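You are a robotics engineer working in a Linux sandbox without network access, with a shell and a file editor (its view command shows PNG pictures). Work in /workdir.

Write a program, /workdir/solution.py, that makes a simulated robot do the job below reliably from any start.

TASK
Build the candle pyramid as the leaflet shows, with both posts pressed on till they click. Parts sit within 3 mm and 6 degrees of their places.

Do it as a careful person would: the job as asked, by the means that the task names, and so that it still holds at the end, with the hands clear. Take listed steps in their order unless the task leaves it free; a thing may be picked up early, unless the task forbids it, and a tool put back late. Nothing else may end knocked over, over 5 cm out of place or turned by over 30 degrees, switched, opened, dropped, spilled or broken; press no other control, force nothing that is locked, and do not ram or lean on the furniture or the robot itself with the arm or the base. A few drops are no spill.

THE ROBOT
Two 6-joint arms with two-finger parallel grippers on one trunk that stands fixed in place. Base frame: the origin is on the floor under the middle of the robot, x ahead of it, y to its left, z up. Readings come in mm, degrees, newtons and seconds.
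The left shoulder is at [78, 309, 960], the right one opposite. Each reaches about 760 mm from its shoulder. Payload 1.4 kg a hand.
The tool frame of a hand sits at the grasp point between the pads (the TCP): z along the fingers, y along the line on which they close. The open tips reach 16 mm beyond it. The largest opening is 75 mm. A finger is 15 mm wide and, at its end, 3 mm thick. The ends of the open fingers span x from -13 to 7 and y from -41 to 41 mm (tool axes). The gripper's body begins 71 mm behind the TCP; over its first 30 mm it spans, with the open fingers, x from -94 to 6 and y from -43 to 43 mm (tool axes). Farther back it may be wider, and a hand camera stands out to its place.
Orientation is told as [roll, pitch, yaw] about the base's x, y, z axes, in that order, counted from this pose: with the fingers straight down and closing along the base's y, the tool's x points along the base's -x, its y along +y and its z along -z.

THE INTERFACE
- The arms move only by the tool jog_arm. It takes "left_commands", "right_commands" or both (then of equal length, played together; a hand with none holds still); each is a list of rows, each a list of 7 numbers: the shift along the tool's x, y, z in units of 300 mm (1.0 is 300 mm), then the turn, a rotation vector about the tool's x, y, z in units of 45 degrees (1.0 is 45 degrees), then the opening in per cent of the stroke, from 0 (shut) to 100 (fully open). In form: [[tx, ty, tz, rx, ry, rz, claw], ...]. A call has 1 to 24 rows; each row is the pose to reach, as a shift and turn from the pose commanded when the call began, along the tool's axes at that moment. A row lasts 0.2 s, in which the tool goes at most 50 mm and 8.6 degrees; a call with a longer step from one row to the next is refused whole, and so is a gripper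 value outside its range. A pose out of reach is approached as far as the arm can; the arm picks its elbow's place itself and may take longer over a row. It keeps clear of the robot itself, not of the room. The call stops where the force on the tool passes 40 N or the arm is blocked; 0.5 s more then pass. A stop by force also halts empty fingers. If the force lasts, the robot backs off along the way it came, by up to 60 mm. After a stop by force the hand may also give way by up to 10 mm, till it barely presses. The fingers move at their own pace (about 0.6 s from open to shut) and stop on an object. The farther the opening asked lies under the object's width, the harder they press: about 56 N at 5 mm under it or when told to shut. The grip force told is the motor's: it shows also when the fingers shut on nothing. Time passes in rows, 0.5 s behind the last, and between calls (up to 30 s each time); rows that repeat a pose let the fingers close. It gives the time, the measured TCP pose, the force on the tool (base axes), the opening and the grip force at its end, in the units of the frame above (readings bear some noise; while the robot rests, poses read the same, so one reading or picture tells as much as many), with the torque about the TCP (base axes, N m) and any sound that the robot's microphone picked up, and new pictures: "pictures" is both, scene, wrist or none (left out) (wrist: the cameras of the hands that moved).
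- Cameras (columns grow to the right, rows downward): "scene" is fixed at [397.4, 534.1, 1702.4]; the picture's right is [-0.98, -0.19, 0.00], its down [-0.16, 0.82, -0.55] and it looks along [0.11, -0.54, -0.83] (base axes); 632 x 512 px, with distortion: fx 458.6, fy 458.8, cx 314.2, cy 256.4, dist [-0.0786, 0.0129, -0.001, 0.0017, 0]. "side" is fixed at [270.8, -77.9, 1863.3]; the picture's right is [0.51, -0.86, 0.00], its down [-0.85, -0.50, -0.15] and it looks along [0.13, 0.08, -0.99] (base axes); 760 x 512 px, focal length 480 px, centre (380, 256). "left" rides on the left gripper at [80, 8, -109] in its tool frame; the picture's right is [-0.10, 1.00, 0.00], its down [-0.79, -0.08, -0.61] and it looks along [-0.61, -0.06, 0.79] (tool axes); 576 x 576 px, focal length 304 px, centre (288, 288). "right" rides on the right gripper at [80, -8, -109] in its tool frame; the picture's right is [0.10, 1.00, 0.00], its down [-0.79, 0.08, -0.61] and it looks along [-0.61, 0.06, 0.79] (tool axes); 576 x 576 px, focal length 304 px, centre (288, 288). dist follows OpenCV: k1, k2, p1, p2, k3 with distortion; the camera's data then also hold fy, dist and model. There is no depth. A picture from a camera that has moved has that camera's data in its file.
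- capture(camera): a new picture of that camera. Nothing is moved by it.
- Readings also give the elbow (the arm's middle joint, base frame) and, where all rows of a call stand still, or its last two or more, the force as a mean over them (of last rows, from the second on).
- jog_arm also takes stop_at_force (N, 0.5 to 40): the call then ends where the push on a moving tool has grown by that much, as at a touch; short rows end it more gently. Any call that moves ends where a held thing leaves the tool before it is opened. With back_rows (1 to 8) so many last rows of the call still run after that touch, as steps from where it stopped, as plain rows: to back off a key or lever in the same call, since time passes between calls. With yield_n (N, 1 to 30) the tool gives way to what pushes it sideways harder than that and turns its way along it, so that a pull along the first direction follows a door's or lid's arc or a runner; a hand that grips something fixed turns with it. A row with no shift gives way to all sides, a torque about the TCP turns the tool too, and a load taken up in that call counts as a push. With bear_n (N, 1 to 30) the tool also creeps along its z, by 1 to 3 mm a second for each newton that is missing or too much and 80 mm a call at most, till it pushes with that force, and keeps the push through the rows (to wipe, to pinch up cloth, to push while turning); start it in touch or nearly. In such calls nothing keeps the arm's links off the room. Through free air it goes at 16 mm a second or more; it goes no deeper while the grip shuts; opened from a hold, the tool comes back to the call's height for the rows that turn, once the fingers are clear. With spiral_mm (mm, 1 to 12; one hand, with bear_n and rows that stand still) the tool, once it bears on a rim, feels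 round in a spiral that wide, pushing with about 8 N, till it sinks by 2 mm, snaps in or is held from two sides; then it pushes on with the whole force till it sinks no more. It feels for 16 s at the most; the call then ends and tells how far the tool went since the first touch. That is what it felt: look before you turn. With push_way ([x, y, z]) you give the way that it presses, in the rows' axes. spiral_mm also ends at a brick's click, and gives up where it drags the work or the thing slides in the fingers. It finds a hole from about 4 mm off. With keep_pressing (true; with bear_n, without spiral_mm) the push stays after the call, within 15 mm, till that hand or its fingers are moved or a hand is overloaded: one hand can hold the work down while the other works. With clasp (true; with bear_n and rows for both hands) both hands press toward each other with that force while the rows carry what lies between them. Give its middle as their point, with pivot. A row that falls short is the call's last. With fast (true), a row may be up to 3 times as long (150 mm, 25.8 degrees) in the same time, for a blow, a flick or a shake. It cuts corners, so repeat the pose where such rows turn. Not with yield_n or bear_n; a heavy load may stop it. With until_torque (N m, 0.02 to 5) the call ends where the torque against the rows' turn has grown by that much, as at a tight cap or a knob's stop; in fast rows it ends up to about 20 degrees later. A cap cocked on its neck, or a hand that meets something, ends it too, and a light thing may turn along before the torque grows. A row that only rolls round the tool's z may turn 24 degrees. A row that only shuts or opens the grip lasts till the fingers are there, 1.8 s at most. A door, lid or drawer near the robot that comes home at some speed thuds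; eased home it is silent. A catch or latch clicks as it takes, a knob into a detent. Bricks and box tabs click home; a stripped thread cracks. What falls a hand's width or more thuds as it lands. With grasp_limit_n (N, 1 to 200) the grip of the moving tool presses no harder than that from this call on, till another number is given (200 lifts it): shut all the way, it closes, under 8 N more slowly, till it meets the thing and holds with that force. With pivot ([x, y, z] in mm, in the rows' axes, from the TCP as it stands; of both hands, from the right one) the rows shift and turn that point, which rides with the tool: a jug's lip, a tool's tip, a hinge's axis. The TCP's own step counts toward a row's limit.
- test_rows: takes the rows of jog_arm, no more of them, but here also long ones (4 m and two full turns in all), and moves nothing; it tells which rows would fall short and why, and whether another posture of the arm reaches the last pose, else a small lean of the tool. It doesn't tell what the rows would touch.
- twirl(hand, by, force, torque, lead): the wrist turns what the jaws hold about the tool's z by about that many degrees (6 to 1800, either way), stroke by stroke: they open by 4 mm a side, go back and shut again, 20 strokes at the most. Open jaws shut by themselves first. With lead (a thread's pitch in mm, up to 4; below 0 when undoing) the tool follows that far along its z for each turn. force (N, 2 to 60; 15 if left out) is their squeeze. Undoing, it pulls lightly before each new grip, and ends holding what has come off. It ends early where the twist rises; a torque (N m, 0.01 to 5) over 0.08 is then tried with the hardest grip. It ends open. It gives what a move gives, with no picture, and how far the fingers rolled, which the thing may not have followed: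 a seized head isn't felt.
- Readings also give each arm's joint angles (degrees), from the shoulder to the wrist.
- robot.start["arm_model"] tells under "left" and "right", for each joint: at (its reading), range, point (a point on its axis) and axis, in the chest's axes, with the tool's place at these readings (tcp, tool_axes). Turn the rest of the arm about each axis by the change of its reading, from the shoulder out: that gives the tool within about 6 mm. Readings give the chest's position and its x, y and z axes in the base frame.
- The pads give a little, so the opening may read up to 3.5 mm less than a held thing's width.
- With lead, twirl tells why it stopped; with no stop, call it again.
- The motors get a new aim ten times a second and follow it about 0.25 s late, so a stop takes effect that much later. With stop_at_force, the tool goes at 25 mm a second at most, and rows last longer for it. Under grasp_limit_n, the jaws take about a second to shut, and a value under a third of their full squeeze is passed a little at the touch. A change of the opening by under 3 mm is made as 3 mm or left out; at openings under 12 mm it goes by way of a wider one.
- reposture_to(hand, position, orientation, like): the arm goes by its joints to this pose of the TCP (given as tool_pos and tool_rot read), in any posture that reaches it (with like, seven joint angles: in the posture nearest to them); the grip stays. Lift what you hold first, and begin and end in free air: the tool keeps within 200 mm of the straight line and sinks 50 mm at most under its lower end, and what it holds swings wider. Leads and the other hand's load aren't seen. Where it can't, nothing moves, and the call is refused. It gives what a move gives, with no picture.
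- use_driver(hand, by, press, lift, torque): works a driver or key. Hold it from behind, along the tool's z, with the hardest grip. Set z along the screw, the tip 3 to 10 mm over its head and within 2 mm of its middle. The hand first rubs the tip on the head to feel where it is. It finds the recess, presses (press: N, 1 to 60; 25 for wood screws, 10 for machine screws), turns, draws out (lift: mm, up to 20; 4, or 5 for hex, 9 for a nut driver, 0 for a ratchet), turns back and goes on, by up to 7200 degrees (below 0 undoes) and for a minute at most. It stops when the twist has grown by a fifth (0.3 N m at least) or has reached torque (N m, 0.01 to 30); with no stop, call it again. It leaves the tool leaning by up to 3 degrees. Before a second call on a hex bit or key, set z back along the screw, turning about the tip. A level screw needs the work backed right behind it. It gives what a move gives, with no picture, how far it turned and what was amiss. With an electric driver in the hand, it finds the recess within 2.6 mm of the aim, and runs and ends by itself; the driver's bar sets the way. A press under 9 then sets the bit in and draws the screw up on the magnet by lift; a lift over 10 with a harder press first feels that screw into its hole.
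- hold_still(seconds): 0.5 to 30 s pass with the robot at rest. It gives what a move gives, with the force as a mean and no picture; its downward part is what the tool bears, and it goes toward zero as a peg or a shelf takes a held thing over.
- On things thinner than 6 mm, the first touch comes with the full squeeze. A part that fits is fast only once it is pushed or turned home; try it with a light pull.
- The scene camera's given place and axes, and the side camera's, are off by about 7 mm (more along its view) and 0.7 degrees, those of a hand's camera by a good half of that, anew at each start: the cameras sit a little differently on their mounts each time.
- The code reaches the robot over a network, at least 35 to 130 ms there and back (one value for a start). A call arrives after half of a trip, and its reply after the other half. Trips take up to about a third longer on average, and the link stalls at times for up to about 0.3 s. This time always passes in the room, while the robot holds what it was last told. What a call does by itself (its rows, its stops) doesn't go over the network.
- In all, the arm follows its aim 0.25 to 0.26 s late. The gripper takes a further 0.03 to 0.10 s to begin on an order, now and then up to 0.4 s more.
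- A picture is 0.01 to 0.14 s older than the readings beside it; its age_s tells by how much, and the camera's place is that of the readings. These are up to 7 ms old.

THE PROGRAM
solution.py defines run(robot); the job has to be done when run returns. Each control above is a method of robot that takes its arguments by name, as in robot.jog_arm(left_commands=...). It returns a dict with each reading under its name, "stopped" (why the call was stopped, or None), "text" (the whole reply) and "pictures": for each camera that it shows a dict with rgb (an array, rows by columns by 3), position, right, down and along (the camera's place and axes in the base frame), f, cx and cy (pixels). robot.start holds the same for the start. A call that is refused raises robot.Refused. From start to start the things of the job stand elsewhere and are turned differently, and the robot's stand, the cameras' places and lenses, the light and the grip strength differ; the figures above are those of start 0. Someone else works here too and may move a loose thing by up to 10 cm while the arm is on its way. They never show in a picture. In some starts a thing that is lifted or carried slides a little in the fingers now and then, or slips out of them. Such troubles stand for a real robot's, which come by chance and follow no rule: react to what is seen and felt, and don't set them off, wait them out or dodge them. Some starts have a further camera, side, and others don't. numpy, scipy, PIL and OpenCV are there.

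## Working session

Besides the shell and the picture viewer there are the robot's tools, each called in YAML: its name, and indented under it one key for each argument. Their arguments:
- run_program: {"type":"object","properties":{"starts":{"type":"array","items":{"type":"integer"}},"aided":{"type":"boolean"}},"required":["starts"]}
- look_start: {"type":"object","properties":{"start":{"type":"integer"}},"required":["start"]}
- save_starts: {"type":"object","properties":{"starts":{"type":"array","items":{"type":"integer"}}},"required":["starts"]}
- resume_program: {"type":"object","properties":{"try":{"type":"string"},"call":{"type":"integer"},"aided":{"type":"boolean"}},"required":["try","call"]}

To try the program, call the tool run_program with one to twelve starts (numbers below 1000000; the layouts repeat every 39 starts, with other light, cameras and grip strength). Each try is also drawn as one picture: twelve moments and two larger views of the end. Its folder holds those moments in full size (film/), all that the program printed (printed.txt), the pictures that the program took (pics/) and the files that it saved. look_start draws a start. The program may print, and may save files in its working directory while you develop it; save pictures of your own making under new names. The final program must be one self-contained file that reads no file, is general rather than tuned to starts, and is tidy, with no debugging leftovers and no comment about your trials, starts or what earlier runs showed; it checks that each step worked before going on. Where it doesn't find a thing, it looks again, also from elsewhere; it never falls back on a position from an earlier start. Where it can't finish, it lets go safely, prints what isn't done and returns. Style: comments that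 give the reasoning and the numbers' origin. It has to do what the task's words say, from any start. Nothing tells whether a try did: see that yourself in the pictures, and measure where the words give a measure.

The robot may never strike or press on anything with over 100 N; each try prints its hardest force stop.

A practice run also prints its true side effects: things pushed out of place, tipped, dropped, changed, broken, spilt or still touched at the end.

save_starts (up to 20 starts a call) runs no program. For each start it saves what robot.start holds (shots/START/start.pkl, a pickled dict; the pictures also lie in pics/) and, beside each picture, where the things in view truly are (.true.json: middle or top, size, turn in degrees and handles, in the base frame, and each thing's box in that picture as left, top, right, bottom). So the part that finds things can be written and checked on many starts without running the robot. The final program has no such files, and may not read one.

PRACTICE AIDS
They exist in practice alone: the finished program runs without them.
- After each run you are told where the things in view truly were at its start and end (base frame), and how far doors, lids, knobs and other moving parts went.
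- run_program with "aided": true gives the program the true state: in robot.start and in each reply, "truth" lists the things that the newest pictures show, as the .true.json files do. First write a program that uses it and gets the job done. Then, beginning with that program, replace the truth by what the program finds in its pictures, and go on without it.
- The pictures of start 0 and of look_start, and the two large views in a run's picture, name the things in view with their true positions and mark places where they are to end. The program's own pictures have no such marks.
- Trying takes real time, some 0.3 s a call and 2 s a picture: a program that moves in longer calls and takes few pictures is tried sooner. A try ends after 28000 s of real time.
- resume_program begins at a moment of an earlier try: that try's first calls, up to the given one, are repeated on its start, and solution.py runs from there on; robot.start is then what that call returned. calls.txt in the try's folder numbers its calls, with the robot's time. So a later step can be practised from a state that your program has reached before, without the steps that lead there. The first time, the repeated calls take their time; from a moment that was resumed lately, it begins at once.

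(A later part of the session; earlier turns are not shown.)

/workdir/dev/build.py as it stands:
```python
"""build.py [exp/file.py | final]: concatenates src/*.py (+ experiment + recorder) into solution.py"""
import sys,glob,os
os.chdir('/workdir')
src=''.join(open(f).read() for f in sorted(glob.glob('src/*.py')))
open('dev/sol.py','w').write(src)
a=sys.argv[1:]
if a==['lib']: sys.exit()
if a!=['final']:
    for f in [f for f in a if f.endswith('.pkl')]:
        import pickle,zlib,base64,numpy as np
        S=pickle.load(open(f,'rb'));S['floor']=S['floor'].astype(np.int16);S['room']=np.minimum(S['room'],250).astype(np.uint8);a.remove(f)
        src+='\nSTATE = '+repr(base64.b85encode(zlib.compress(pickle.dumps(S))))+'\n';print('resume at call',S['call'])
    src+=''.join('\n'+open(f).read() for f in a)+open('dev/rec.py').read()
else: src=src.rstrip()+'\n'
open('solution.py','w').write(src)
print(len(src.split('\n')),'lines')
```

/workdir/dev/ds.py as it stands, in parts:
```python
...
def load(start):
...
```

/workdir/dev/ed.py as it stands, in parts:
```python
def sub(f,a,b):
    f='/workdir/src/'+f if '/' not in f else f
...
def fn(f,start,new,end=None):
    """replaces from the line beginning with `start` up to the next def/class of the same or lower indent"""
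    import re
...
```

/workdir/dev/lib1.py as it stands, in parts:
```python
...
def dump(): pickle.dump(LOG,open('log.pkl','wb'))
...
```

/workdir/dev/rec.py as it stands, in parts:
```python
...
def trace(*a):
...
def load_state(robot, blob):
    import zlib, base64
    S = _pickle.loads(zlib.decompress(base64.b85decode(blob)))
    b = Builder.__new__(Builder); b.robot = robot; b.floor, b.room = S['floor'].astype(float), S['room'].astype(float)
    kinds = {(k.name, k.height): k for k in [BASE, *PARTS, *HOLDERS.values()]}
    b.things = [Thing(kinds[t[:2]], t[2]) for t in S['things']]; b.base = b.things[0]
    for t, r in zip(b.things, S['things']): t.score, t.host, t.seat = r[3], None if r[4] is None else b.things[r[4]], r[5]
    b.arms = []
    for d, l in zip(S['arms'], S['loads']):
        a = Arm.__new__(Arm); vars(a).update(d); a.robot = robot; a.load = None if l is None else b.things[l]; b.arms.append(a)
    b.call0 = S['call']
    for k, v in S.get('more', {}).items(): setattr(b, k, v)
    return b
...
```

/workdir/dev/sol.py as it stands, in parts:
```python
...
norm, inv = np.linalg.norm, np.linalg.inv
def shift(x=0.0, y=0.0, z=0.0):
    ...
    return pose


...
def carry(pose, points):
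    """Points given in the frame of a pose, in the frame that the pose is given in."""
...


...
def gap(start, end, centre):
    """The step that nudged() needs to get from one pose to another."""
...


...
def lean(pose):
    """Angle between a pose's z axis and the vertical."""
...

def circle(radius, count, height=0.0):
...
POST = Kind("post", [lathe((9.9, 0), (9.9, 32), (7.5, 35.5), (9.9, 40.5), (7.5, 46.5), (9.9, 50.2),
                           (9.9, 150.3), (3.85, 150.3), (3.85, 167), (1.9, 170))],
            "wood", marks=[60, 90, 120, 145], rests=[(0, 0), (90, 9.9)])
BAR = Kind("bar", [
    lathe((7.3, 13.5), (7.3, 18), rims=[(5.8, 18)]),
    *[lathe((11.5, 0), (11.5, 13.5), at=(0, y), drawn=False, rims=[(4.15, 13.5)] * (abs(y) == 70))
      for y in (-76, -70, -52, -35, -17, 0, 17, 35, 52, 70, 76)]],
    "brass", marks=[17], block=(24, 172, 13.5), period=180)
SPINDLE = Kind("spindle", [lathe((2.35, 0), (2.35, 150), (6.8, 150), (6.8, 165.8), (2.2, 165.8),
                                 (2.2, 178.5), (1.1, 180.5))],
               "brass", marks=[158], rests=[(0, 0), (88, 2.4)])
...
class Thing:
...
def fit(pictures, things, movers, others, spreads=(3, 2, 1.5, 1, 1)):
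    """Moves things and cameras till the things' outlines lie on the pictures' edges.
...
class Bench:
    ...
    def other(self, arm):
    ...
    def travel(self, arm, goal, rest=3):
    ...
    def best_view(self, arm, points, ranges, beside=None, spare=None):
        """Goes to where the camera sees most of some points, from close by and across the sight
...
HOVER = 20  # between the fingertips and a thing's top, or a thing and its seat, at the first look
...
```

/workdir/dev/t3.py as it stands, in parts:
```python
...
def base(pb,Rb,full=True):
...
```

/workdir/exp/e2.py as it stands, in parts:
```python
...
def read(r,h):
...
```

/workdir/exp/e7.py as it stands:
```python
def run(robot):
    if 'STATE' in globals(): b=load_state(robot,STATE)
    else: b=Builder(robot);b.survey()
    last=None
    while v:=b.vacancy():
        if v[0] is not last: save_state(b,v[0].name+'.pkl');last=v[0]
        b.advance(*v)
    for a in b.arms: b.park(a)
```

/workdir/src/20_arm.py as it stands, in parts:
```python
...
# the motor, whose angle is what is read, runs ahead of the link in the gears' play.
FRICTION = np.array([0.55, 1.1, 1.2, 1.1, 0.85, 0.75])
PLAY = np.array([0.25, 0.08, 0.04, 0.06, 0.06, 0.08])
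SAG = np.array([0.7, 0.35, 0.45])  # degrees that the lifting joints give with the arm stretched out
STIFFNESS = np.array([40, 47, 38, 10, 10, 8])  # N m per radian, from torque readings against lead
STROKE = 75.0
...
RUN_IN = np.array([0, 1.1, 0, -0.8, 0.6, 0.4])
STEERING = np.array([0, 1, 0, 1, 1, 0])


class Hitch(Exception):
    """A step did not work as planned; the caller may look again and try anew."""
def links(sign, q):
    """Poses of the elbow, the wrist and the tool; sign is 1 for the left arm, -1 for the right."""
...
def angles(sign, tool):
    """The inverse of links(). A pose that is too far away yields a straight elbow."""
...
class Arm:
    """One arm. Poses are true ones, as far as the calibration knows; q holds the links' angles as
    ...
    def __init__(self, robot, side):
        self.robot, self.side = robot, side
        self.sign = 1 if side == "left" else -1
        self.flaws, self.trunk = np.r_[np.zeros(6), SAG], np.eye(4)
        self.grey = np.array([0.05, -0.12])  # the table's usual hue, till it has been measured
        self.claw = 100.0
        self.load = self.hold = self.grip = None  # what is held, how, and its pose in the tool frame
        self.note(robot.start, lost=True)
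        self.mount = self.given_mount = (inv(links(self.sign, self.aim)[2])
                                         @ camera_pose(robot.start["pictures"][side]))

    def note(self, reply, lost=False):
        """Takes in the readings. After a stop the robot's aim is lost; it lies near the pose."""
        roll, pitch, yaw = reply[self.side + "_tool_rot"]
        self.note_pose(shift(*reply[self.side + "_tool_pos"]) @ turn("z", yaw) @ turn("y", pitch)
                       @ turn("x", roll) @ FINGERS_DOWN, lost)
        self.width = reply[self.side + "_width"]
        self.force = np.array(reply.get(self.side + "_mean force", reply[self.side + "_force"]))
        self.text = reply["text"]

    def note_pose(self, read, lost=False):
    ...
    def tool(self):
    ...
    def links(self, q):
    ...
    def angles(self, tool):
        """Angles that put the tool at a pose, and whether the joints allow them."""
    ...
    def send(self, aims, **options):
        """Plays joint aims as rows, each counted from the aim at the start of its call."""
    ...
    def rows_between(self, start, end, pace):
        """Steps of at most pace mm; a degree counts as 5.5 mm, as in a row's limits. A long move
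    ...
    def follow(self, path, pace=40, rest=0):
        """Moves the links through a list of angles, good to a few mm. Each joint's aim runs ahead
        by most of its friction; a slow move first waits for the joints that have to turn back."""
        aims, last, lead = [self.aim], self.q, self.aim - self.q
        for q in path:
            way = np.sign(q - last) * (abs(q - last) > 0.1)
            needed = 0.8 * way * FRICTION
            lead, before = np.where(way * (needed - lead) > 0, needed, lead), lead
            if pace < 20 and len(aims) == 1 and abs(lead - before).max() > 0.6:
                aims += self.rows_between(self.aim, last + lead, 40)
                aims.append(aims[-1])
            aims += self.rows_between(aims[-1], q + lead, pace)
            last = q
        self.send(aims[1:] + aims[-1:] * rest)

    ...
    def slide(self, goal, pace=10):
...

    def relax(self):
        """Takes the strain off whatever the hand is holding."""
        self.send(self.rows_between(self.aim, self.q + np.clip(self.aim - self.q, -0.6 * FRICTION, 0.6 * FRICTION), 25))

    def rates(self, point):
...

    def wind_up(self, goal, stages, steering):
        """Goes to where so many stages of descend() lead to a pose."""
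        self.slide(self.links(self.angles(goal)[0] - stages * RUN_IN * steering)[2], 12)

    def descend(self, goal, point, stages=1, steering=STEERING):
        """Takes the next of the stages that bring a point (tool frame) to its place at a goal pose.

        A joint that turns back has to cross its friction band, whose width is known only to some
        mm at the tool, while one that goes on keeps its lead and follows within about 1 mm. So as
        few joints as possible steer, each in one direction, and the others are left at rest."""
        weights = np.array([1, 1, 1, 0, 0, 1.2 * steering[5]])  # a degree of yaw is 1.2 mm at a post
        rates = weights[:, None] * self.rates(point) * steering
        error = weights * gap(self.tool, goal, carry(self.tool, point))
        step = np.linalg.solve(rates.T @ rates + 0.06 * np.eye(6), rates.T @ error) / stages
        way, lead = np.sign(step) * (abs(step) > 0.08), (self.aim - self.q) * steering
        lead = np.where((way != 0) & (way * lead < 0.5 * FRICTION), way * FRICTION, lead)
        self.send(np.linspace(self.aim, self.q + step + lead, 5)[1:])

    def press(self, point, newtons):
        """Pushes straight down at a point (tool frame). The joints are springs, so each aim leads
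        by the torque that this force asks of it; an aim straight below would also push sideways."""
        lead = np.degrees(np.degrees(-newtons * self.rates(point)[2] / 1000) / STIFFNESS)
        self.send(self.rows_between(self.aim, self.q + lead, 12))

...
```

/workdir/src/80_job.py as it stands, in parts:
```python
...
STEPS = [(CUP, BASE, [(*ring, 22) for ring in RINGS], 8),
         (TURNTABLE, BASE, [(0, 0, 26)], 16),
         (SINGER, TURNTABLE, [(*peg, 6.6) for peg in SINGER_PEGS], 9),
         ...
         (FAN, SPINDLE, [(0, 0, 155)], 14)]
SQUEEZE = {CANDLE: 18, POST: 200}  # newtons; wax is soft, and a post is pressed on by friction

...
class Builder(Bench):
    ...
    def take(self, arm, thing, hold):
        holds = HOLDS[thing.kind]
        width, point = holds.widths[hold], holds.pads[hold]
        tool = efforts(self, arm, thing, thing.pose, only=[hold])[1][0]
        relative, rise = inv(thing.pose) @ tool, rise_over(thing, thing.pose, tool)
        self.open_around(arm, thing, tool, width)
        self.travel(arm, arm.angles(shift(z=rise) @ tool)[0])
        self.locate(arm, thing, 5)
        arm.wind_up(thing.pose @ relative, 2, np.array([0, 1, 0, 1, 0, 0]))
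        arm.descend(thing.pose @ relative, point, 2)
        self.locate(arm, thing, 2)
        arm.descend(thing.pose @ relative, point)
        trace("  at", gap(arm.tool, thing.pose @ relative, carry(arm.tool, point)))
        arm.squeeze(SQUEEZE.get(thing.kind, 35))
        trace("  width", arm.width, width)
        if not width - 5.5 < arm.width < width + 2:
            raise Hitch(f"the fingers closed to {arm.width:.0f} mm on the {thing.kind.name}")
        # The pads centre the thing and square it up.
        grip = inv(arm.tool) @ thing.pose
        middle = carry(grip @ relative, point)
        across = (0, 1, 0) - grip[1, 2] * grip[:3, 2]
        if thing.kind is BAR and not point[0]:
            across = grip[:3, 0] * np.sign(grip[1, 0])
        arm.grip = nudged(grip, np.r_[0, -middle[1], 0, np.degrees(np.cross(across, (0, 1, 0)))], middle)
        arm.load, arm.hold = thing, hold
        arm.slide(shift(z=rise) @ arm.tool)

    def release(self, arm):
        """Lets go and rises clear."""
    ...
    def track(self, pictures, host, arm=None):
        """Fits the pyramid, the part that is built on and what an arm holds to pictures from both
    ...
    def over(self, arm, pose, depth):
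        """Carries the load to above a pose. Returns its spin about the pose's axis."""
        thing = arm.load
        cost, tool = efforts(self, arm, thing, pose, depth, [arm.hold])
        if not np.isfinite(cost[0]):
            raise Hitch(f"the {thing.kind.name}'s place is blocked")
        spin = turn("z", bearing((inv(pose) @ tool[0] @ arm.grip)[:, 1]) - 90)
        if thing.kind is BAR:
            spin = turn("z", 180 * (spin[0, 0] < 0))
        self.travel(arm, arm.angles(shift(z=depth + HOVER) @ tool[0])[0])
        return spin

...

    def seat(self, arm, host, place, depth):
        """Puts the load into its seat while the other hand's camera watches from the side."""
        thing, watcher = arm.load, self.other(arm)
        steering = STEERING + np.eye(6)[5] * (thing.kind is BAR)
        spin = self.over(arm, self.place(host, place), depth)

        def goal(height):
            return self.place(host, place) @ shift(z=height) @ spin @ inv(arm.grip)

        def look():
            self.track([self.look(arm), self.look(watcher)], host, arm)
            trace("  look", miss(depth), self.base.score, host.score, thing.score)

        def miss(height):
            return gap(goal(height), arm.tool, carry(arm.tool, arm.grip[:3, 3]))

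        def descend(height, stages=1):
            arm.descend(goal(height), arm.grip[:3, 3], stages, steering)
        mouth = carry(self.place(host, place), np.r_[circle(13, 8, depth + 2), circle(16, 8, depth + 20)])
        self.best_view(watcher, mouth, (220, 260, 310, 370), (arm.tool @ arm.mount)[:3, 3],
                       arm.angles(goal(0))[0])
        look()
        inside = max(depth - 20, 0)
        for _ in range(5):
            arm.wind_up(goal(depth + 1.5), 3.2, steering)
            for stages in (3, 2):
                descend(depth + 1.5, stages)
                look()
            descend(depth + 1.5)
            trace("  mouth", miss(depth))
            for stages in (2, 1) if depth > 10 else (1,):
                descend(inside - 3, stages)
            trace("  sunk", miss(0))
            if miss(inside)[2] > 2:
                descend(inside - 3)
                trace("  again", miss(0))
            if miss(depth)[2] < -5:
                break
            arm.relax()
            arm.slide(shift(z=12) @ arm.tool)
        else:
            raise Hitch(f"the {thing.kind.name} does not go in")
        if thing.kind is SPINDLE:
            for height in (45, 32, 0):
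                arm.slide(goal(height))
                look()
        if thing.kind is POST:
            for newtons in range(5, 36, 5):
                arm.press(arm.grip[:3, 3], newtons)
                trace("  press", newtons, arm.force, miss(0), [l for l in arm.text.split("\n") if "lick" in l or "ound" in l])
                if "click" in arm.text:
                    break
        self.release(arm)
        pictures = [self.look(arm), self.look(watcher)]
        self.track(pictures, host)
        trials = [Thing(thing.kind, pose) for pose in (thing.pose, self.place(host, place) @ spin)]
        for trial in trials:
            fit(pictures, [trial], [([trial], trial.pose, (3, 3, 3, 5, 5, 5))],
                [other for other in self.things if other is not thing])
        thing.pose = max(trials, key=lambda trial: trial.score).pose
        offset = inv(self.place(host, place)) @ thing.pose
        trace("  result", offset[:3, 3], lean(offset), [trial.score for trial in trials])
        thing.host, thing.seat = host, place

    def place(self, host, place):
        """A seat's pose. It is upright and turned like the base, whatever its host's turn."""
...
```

```bash
cd /workdir && cat > dev/e1.py <<'EOF'
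from ed import *
sub('20_arm.py','FRICTION = np.array([0.55, 1.1, 1.2, 1.1, 0.85, 0.75])\n','FRICTION = np.array([0.5, 1.35, 1.1, 1.2, 0.92, 0.75])\nBALANCE = np.array([0, -0.15, -0.4, 0, 0, 0])  # the middle of that band, against the arm\'s weight\n')
sub('20_arm.py','[40, 47, 38, 10, 10, 8]','[80, 80, 80, 10, 10, 10]')
fn('20_arm.py','    def descend(','''    def descend(self, goal, point, stages=1, steering=STEERING, newtons=0):
        """Takes the next of the stages that bring a point (tool frame) to its place at a goal pose.

        A joint that turns back has to cross its friction band, whose width is known only to some
        mm at the tool, while one that goes on keeps its lead and follows within about 1 mm. So as
        few joints as possible steer, each in one direction, and the others are left at rest."""
        weights = np.array([1, 1, 1, 0, 0, 1.2 * steering[5]])  # a degree of yaw is 1.2 mm at a post
        rates = weights[:, None] * self.rates(point) * steering
        error = weights * gap(self.tool, goal, carry(self.tool, point))
        step = np.linalg.solve(rates.T @ rates + 0.06 * np.eye(6), rates.T @ error) / stages
        way = np.sign(step) * (abs(step) > 0.08)
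        taut = way * (self.aim - self.q - BALANCE) / FRICTION
        lead = way * FRICTION * np.where((taut > 0.4) & (taut < 1.7), (1 + taut) / 2, 1) + BALANCE
        self.send(np.linspace(self.aim, self.q + step + lead + self.strain(point, newtons), 5)[1:])
''')
fn('20_arm.py','    def press(','''    def strain(self, point, newtons):
        """The leads with which a point (tool frame) pushes straight down. The joints are springs of
        unlike stiffness: an aim straight below would fold the wrist and shove the work away."""
        return np.degrees(np.degrees(-newtons * self.rates(point)[2] / 1000) / STIFFNESS)

    def press(self, point, newtons):
        """Pushes down for half a second. The robot ends a hard push as blocked, which does no harm."""
        rest = self.q + self.strain(point, 2)
        ramp = self.rows_between(rest, self.q + self.strain(point, newtons), 42)
        with suppress(Hitch):
            self.send([rest, *ramp, ramp[-1], ramp[-1], *ramp[-2::-1], rest])
''')
sub('20_arm.py','''        aims, last, lead = [self.aim], self.q, self.aim - self.q
''','''        aims, last, lead = [self.aim], self.q, self.aim - self.q
''')
sub('20_arm.py','needed = 0.8 * way * FRICTION\n','needed = 0.8 * way * FRICTION + BALANCE\n')
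fn('20_arm.py','    def relax(','''    def relax(self):
        """Takes the strain off whatever the hand is holding."""
        self.send(self.rows_between(self.aim, self.q + BALANCE, 25))
''')
sub('20_arm.py','''        self.text = reply["text"]
''','''        self.sounds += reply.get("heard", "")
''')
sub('20_arm.py','        self.claw = 100.0\n','        self.claw, self.sounds = 100.0, ""\n')
sub('20_arm.py','''        self.force = np.array(reply.get(self.side + "_mean force", reply[self.side + "_force"]))
''','')
sub('20_arm.py','''    def wind_up(self, goal, stages, steering):
        """Goes to where so many stages of descend() lead to a pose."""
        self.slide(self.links(self.angles(goal)[0] - stages * RUN_IN * steering)[2], 12)
''','''    def before(self, goal, stages, steering=STEERING):
        """The posture from which so many stages of descend() lead to a pose."""
        return self.angles(goal)[0] - stages * RUN_IN * steering

    def wind_up(self, goal, stages, steering):
        self.slide(self.links(self.before(goal, stages, steering))[2], 12)
''')
sub('20_arm.py','STEERING = np.array([0, 1, 0, 1, 1, 0])\n','SHOULDER, PLUMB, STEERING, TURNING = np.array([[0, 1, 0, 0, 0, 0], [0, 1, 0, 1, 0, 0],\n                                               [0, 1, 0, 1, 1, 0], [0, 1, 0, 1, 1, 1]])\n')
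s=open('/workdir/src/80_job.py').read().replace('np.array([0, 1, 0, 1, 0, 0])','PLUMB').replace('(0, 0, 26)], 16','(0, 0, 28)], 14');open('/workdir/src/80_job.py','w').write(s)
sub('80_job.py','self.travel(arm, arm.angles(shift(z=depth + HOVER) @ tool[0])[0])','self.travel(arm, arm.before(shift(z=depth + 4) @ tool[0], 3.2))')
fn('80_job.py','    def seat(','''    def seat(self, arm, host, place, depth):
        """Puts the load into its seat while the other hand's camera watches from the side."""
        thing, watcher = arm.load, self.other(arm)
        steering = TURNING if thing.kind is BAR else STEERING
        spin = self.over(arm, self.place(host, place), depth)

        def goal(height):
            return self.place(host, place) @ shift(z=height) @ spin @ inv(arm.grip)

        def look():
            self.track([self.look(arm), self.look(watcher)], host, arm)
            trace("  look", miss(depth), self.base.score, host.score, thing.score)

        def miss(height):
            return gap(goal(height), arm.tool, carry(arm.tool, arm.grip[:3, 3]))

        def descend(height, stages=1, steering=steering, newtons=0):
            arm.descend(goal(height), arm.grip[:3, 3], stages, steering, newtons)
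        mouth = carry(self.place(host, place), np.r_[circle(13, 8, depth + 2), circle(16, 8, depth + 20)])
        self.best_view(watcher, mouth, (220, 260, 310, 370), (arm.tool @ arm.mount)[:3, 3],
                       arm.angles(goal(0))[0])
        look()
        arm.sounds, inside = "", max(depth - 20, 0)
        for _ in range(8):
            arm.wind_up(goal(depth + 1), 3.2, steering)
            for stages in (3, 2):
                descend(depth + 1, stages)
                look()
            descend(depth + 1)
            trace("  mouth", miss(depth))
            if miss(depth)[2] > 4:
                descend(depth)
                trace("  mouth", miss(depth))
            # The wrist rests while the foot enters, so that a chamfer can steer it.
            descend(depth - 6, steering=SHOULDER)
            trace("  sunk", miss(depth))
            for newtons in (0, 2, 4, 6):
                if miss(inside)[2] + FLEX * newtons < 1.5 or norm(miss(0)[:2]) > 5:
                    break
                descend(inside - 2, newtons=newtons)
                trace("  again", miss(depth))
            arm.relax()
            trace("  relaxed", miss(depth))
            if miss(depth)[2] < -4 and norm(miss(0)[:2]) < 5:
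                break
            arm.slide(shift(z=15) @ arm.tool)
        else:
            raise Hitch(f"the {thing.kind.name} does not go in")
        if thing.kind is SPINDLE:
            for height in (45, 32, 0):
                arm.slide(goal(height))
                look()
        for newtons in (8, 14, 20, 25, 30, 33) if thing.kind is POST else ():
            if "snap" in arm.sounds:
                break
            arm.press(arm.grip[:3, 3], newtons)
            trace("  press", newtons, miss(0), arm.sounds)
        self.release(arm)
        pictures = [self.look(arm), self.look(watcher)]
        self.track(pictures, host)
        trials = [Thing(thing.kind, pose) for pose in (thing.pose, self.place(host, place) @ spin)]
        for trial in trials:
            fit(pictures, [trial], [([trial], trial.pose, (3, 3, 3, 5, 5, 5))],
                [other for other in self.things if other is not thing])
        thing.pose = max(trials, key=lambda trial: trial.score).pose
        offset = inv(self.place(host, place)) @ thing.pose
        trace("  result", offset[:3, 3], lean(offset), [trial.score for trial in trials], arm.sounds)
        thing.host, thing.seat = host, place
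''')
sub('80_job.py','SQUEEZE = ','FLEX = 0.5  # mm per newton by which a pushing hand reads lower than it is\nSQUEEZE = ')
sub('/workdir/dev/rec.py',"a = Arm.__new__(Arm); vars(a).update(d);","a = Arm.__new__(Arm); a.sounds = ''; vars(a).update(d);")
EOF
cd dev && python e1.py && cd .. && python dev/build.py exp/e7.py runs/021_start0/post.pkl
```

```text
resume at call 527
1505 lines
```

resume_program:
  try: "021_start0"
  call: 527
  aided: true

```text
start 0: the program ran to its end; ended at 784 s after 0 calls; force stops 0; side effects: none; picture: runs/025_start0/film.png
truly, at the start (base frame, mm): pyramid base middle [576.0, -29.0, 761.0], turned -90.0 degrees; brass candle cup middle [415.0, 330.0, 762.0], turned 87.0 degrees; pyramid candle middle [495.0, 315.0, 786.0], turned -90.0 degrees; brass candle cup middle [425.0, 255.0, 762.0], turned -90.0 degrees; pyramid candle middle [495.0, 255.0, 786.0], turned -90.0 degrees; brass candle cup middle [411.0, 6.0, 753.0], turned 128.0 degrees; pyramid candle middle [495.0, 195.0, 786.0], turned -90.0 degrees; brass candle cup middle [433.0, 91.0, 756.0], turned 3.0 degrees; pyramid candle middle [495.0, 135.0, 786.0], turned -90.0 degrees; turntable middle [452.0, -247.0, 769.0], turned -90.0 degrees; carol singer middle [558.0, -393.0, 775.0], turned 170.0 degrees; carol singer middle [392.0, -391.0, 775.0], turned -7.0 degrees; carol singer middle [448.0, -474.0, 749.0], turned 0.0 degrees; cross bar middle [565.0, -249.0, 758.0], turned -98.0 degrees; spindle middle [650.0, -386.0, 839.0], turned -90.0 degrees; fan wheel middle [620.0, 225.0, 768.0], turned -90.0 degrees
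truly, at the end (base frame, mm): pyramid base middle [576.0, -29.0, 761.0], turned -90.0 degrees; brass candle cup middle [506.0, 26.0, 775.0], turned 46.0 degrees; pyramid candle middle [506.0, -84.0, 811.0], turned -143.0 degrees; brass candle cup middle [506.0, -84.0, 775.0], turned -117.0 degrees; pyramid candle middle [646.0, 26.0, 811.0], turned -111.0 degrees; brass candle cup middle [646.0, -84.0, 775.0], turned 99.0 degrees; pyramid candle middle [507.0, 26.0, 811.0], turned -107.0 degrees; brass candle cup middle [646.0, 26.0, 775.0], turned 59.0 degrees; pyramid candle middle [646.0, -84.0, 811.0], turned -120.0 degrees; turntable middle [576.0, -29.0, 788.0], turned -81.0 degrees; carol singer middle [588.0, 1.0, 801.0], turned -137.0 degrees; carol singer middle [597.0, -55.0, 801.0], turned 40.0 degrees; carol singer middle [544.0, -34.0, 801.0], turned 83.0 degrees; cross bar middle [565.0, -249.0, 758.0], turned -98.0 degrees; spindle middle [650.0, -386.0, 839.0], turned -90.0 degrees; fan wheel middle [619.0, 225.0, 768.0], turned -90.0 degrees
Traceback (most recent call last):
  File "solution.py", line 1474, in run
    try: _run(r)
         ~~~~^^^
  File "solution.py", line 1447, in run
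    b.advance(*v)
    ~~~~~~~~~^^^^
  File "solution.py", line 1430, in advance
    thing, arm, hold, stop = plan(self, self.loose(kind), self.place(host, place), depth)
                             ~~~~^^^^^^^^^^^^^^^^^^^^^^^^^^^^^^^^^^^^^^^^^^^^^^^^^^^^^^^^
  File "solution.py", line 1197, in plan
    end = both(things[0], goal, depth)
               ~~~~~~^^^
IndexError: list index out of range

calls 1 pics 0 real 0 cpu 0
```

```bash
cd /workdir && python - <<'EOF'
import pickle,glob
for f in glob.glob('runs/021_start0/*.pkl'):
    if 'log' in f or 'extra' in f: continue
    S=pickle.load(open(f,'rb'));S['things']=[t[:5]+((0,0,28),) if t[5]==(0,0,26) else t for t in S['things']];pickle.dump(S,open(f,'wb'))
EOF
python dev/build.py exp/e7.py runs/021_start0/post.pkl
```

```text
resume at call 527
1505 lines
```

resume_program:
  try: "021_start0"
  call: 527
  aided: true

```text
start 0: the program ran to its end; ended at 1166 s after 277 calls; force stops 0; side effects: none; picture: runs/026_start0/film.png
truly, at the start (base frame, mm): pyramid base middle [576.0, -29.0, 761.0], turned -90.0 degrees; brass candle cup middle [415.0, 330.0, 762.0], turned 87.0 degrees; pyramid candle middle [495.0, 315.0, 786.0], turned -90.0 degrees; brass candle cup middle [425.0, 255.0, 762.0], turned -90.0 degrees; pyramid candle middle [495.0, 255.0, 786.0], turned -90.0 degrees; brass candle cup middle [411.0, 6.0, 753.0], turned 128.0 degrees; pyramid candle middle [495.0, 195.0, 786.0], turned -90.0 degrees; brass candle cup middle [433.0, 91.0, 756.0], turned 3.0 degrees; pyramid candle middle [495.0, 135.0, 786.0], turned -90.0 degrees; turntable middle [452.0, -247.0, 769.0], turned -90.0 degrees; carol singer middle [558.0, -393.0, 775.0], turned 170.0 degrees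; carol singer middle [392.0, -391.0, 775.0], turned -7.0 degrees; carol singer middle [448.0, -474.0, 749.0], turned 0.0 degrees; cross bar middle [565.0, -249.0, 758.0], turned -98.0 degrees; spindle middle [650.0, -386.0, 839.0], turned -90.0 degrees; fan wheel middle [620.0, 225.0, 768.0], turned -90.0 degrees
truly, at the end (base frame, mm): pyramid base middle [576.0, -29.0, 761.0], turned -90.0 degrees; brass candle cup middle [507.0, 26.0, 775.0], turned 46.0 degrees; pyramid candle middle [506.0, -84.0, 811.0], turned -143.0 degrees; brass candle cup middle [506.0, -84.0, 775.0], turned -117.0 degrees; pyramid candle middle [647.0, 26.0, 811.0], turned -111.0 degrees; brass candle cup middle [646.0, -84.0, 775.0], turned 99.0 degrees; pyramid candle middle [507.0, 26.0, 811.0], turned -107.0 degrees; brass candle cup middle [646.0, 26.0, 775.0], turned 59.0 degrees; pyramid candle middle [647.0, -84.0, 811.0], turned -120.0 degrees; turntable middle [576.0, -29.0, 788.0], turned -82.0 degrees; carol singer middle [589.0, 1.0, 801.0], turned -137.0 degrees; carol singer middle [544.0, -34.0, 801.0], turned 83.0 degrees; cross bar middle [577.0, -29.0, 921.0], turned -90.0 degrees; spindle middle [577.0, -30.0, 878.0], turned -50.0 degrees; fan wheel middle [578.0, -31.0, 972.0], turned -114.0 degrees; turned post middle [576.0, 41.0, 847.0], turned -66.0 degrees
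 -0.6 0.0 -0.7]
  again [-1.4 0.5 -21.8 -1.2 1.6 -0.6]
  relaxed [-1.3 0.8 -22.0 -1.2 1.6 -0.6]
  look [-3.0 0.1 -108.1 0.2 0.3 -0.2] 0.07 0.07 0.71
  look [-0.7 0.3 -115.4 0.1 0.1 0.3] 0.28 0.28 0.71
  look [-1.9 -2.1 -142.7 -0.3 0.2 0.3] 0.32 0.32 0.73
  result [-0.6 -0.3 5.3] 0.51 (0.69 0.37) 
plan fan [613.8 221.4 769.9] 0.31 2.44
  left tilt 48.00  call 176
  locate [1.5 1.7 0.2] 0.57
  locate [0.0 -1.2 -0.4] 0.48
  at [1.9 -1.3 2.0 0.0 -0.4 0.2]
  width 16.80 17.20
  look [-14.0 -0.4 40.7 -2.3 0.1 -1.7] 0.00 0.66 0.54
  look [-8.4 -0.0 21.5 -0.5 0.8 -1.5] 0.30 0.59 0.52
  look [-7.1 1.0 13.2 -0.5 0.4 -0.6] 0.49 0.52 0.54
  mouth [-1.2 0.7 1.8 0.1 -0.0 0.1]
  sunk [-0.7 -0.4 -3.5 0.2 0.2 0.0]
  again [1.3 0.1 -3.9 0.1 0.0 0.2]
  again [0.4 -2.2 -4.3 0.1 0.1 -0.1]
  again [0.9 -1.1 -5.0 0.3 0.2 0.1]
  again [0.7 -0.7 -5.8 0.5 0.2 0.2]
  relaxed [-0.0 -1.9 -3.1 0.1 -0.0 -0.0]
  look [-7.2 2.4 15.2 -0.3 0.8 -0.9] 0.50 0.51 0.59
  look [-5.2 1.6 12.5 -0.5 -0.1 -0.4] 0.43 0.54 0.57
  mouth [0.9 -0.2 8.0 -0.6 -1.0 0.1]
  mouth [0.0 1.4 0.9 -0.1 -0.1 -0.0]
  sunk [-1.0 1.9 -3.8 0.3 0.5 0.0]
  again [0.6 0.1 -4.4 0.0 0.2 -0.1]
  again [0.5 0.3 -4.9 0.1 0.3 -0.2]
  again [1.0 0.7 -5.7 0.1 0.4 -0.0]
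  again [1.0 1.3 -6.4 0.2 0.5 -0.1]
  relaxed [-0.6 -1.0 -3.8 0.1 0.2 -0.2]
  look [-8.7 1.6 18.5 0.1 1.7 -0.7] 0.48 0.53 0.57
  look [-4.2 0.3 13.5 -0.0 0.9 -0.1] 0.51 0.44 0.57
  mouth [-1.2 1.0 -0.2 0.9 1.0 0.6]
  sunk [-0.6 0.8 -2.7 1.0 1.2 0.6]
  again [1.7 -2.3 -3.7 0.6 0.8 0.3]
  again [2.2 -2.2 -4.1 0.7 0.7 0.4]
  again [2.4 -1.1 -4.7 0.8 0.9 0.5]
  again [0.9 -2.9 -5.8 0.7 1.1 0.2]
  relaxed [1.9 -2.2 -2.7 0.5 0.7 0.4]
  look [-11.7 1.3 18.6 -0.7 0.3 -0.9] 0.44 0.55 0.58
  look [-8.2 1.1 12.3 -0.6 -0.7 -0.5] 0.35 0.54 0.58
  mouth [-1.1 1.4 2.3 -0.1 -1.2 0.3]
  sunk [-0.3 0.8 -3.3 0.1 -1.0 0.4]
  again [-0.8 -2.4 -3.8 -0.1 -1.1 -0.0]
  again [-0.2 -1.7 -4.4 0.0 -1.1 0.2]
  again [1.0 0.1 -4.9 0.1 -1.1 0.3]
  again [-0.2 -1.1 -5.7 -0.0 -0.8 -0.0]
  relaxed [-0.8 -2.8 -2.6 -0.3 -1.1 -0.1]
  look [-8.3 0.5 17.7 -0.1 0.8 -1.7] 0.26 0.50 0.54
  look [-3.3 0.8 10.5 0.3 0.2 -0.7] 0.43 0.51 0.56
  mouth [1.4 -1.3 7.3 0.0 -0.6 -0.5]
  mouth [-0.4 -0.0 -4.1 0.8 0.7 -0.6]
  sunk [-0.5 0.0 -4.0 0.8 0.8 -0.6]
  again [0.7 -0.5 -4.6 0.7 0.5 -0.5]
  again [1.0 -0.4 -5.1 0.7 0.6 -0.6]
  again [-0.0 -1.8 -5.9 0.8 0.7 -0.7]
  again [0.3 -0.8 -6.8 1.0 0.8 -0.6]
  relaxed [0.5 -1.0 -4.1 0.9 0.6 -0.5]
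  result [0.1 -2.8 10.1] 0.65 (0.64 0.17) 
calls 278 pics 76 real 723 cpu 15
```

```bash
cd /workdir && ls && wc -l src/*.py && ls runs/026_start0
```

```text
dev
exp
pics
runs
shots
solution.py
src
start0
v
   77 src/10_poses.py
  232 src/20_arm.py
  193 src/30_shapes.py
  148 src/40_vision.py
  158 src/50_finding.py
  276 src/60_bench.py
  132 src/70_plan.py
  221 src/80_job.py
 1437 total
bar.pkl
calls.txt
extra.pkl
fan.pkl
film
film.png
log.pkl
pics
post.pkl
printed.txt
solution.py
spindle.pkl
```

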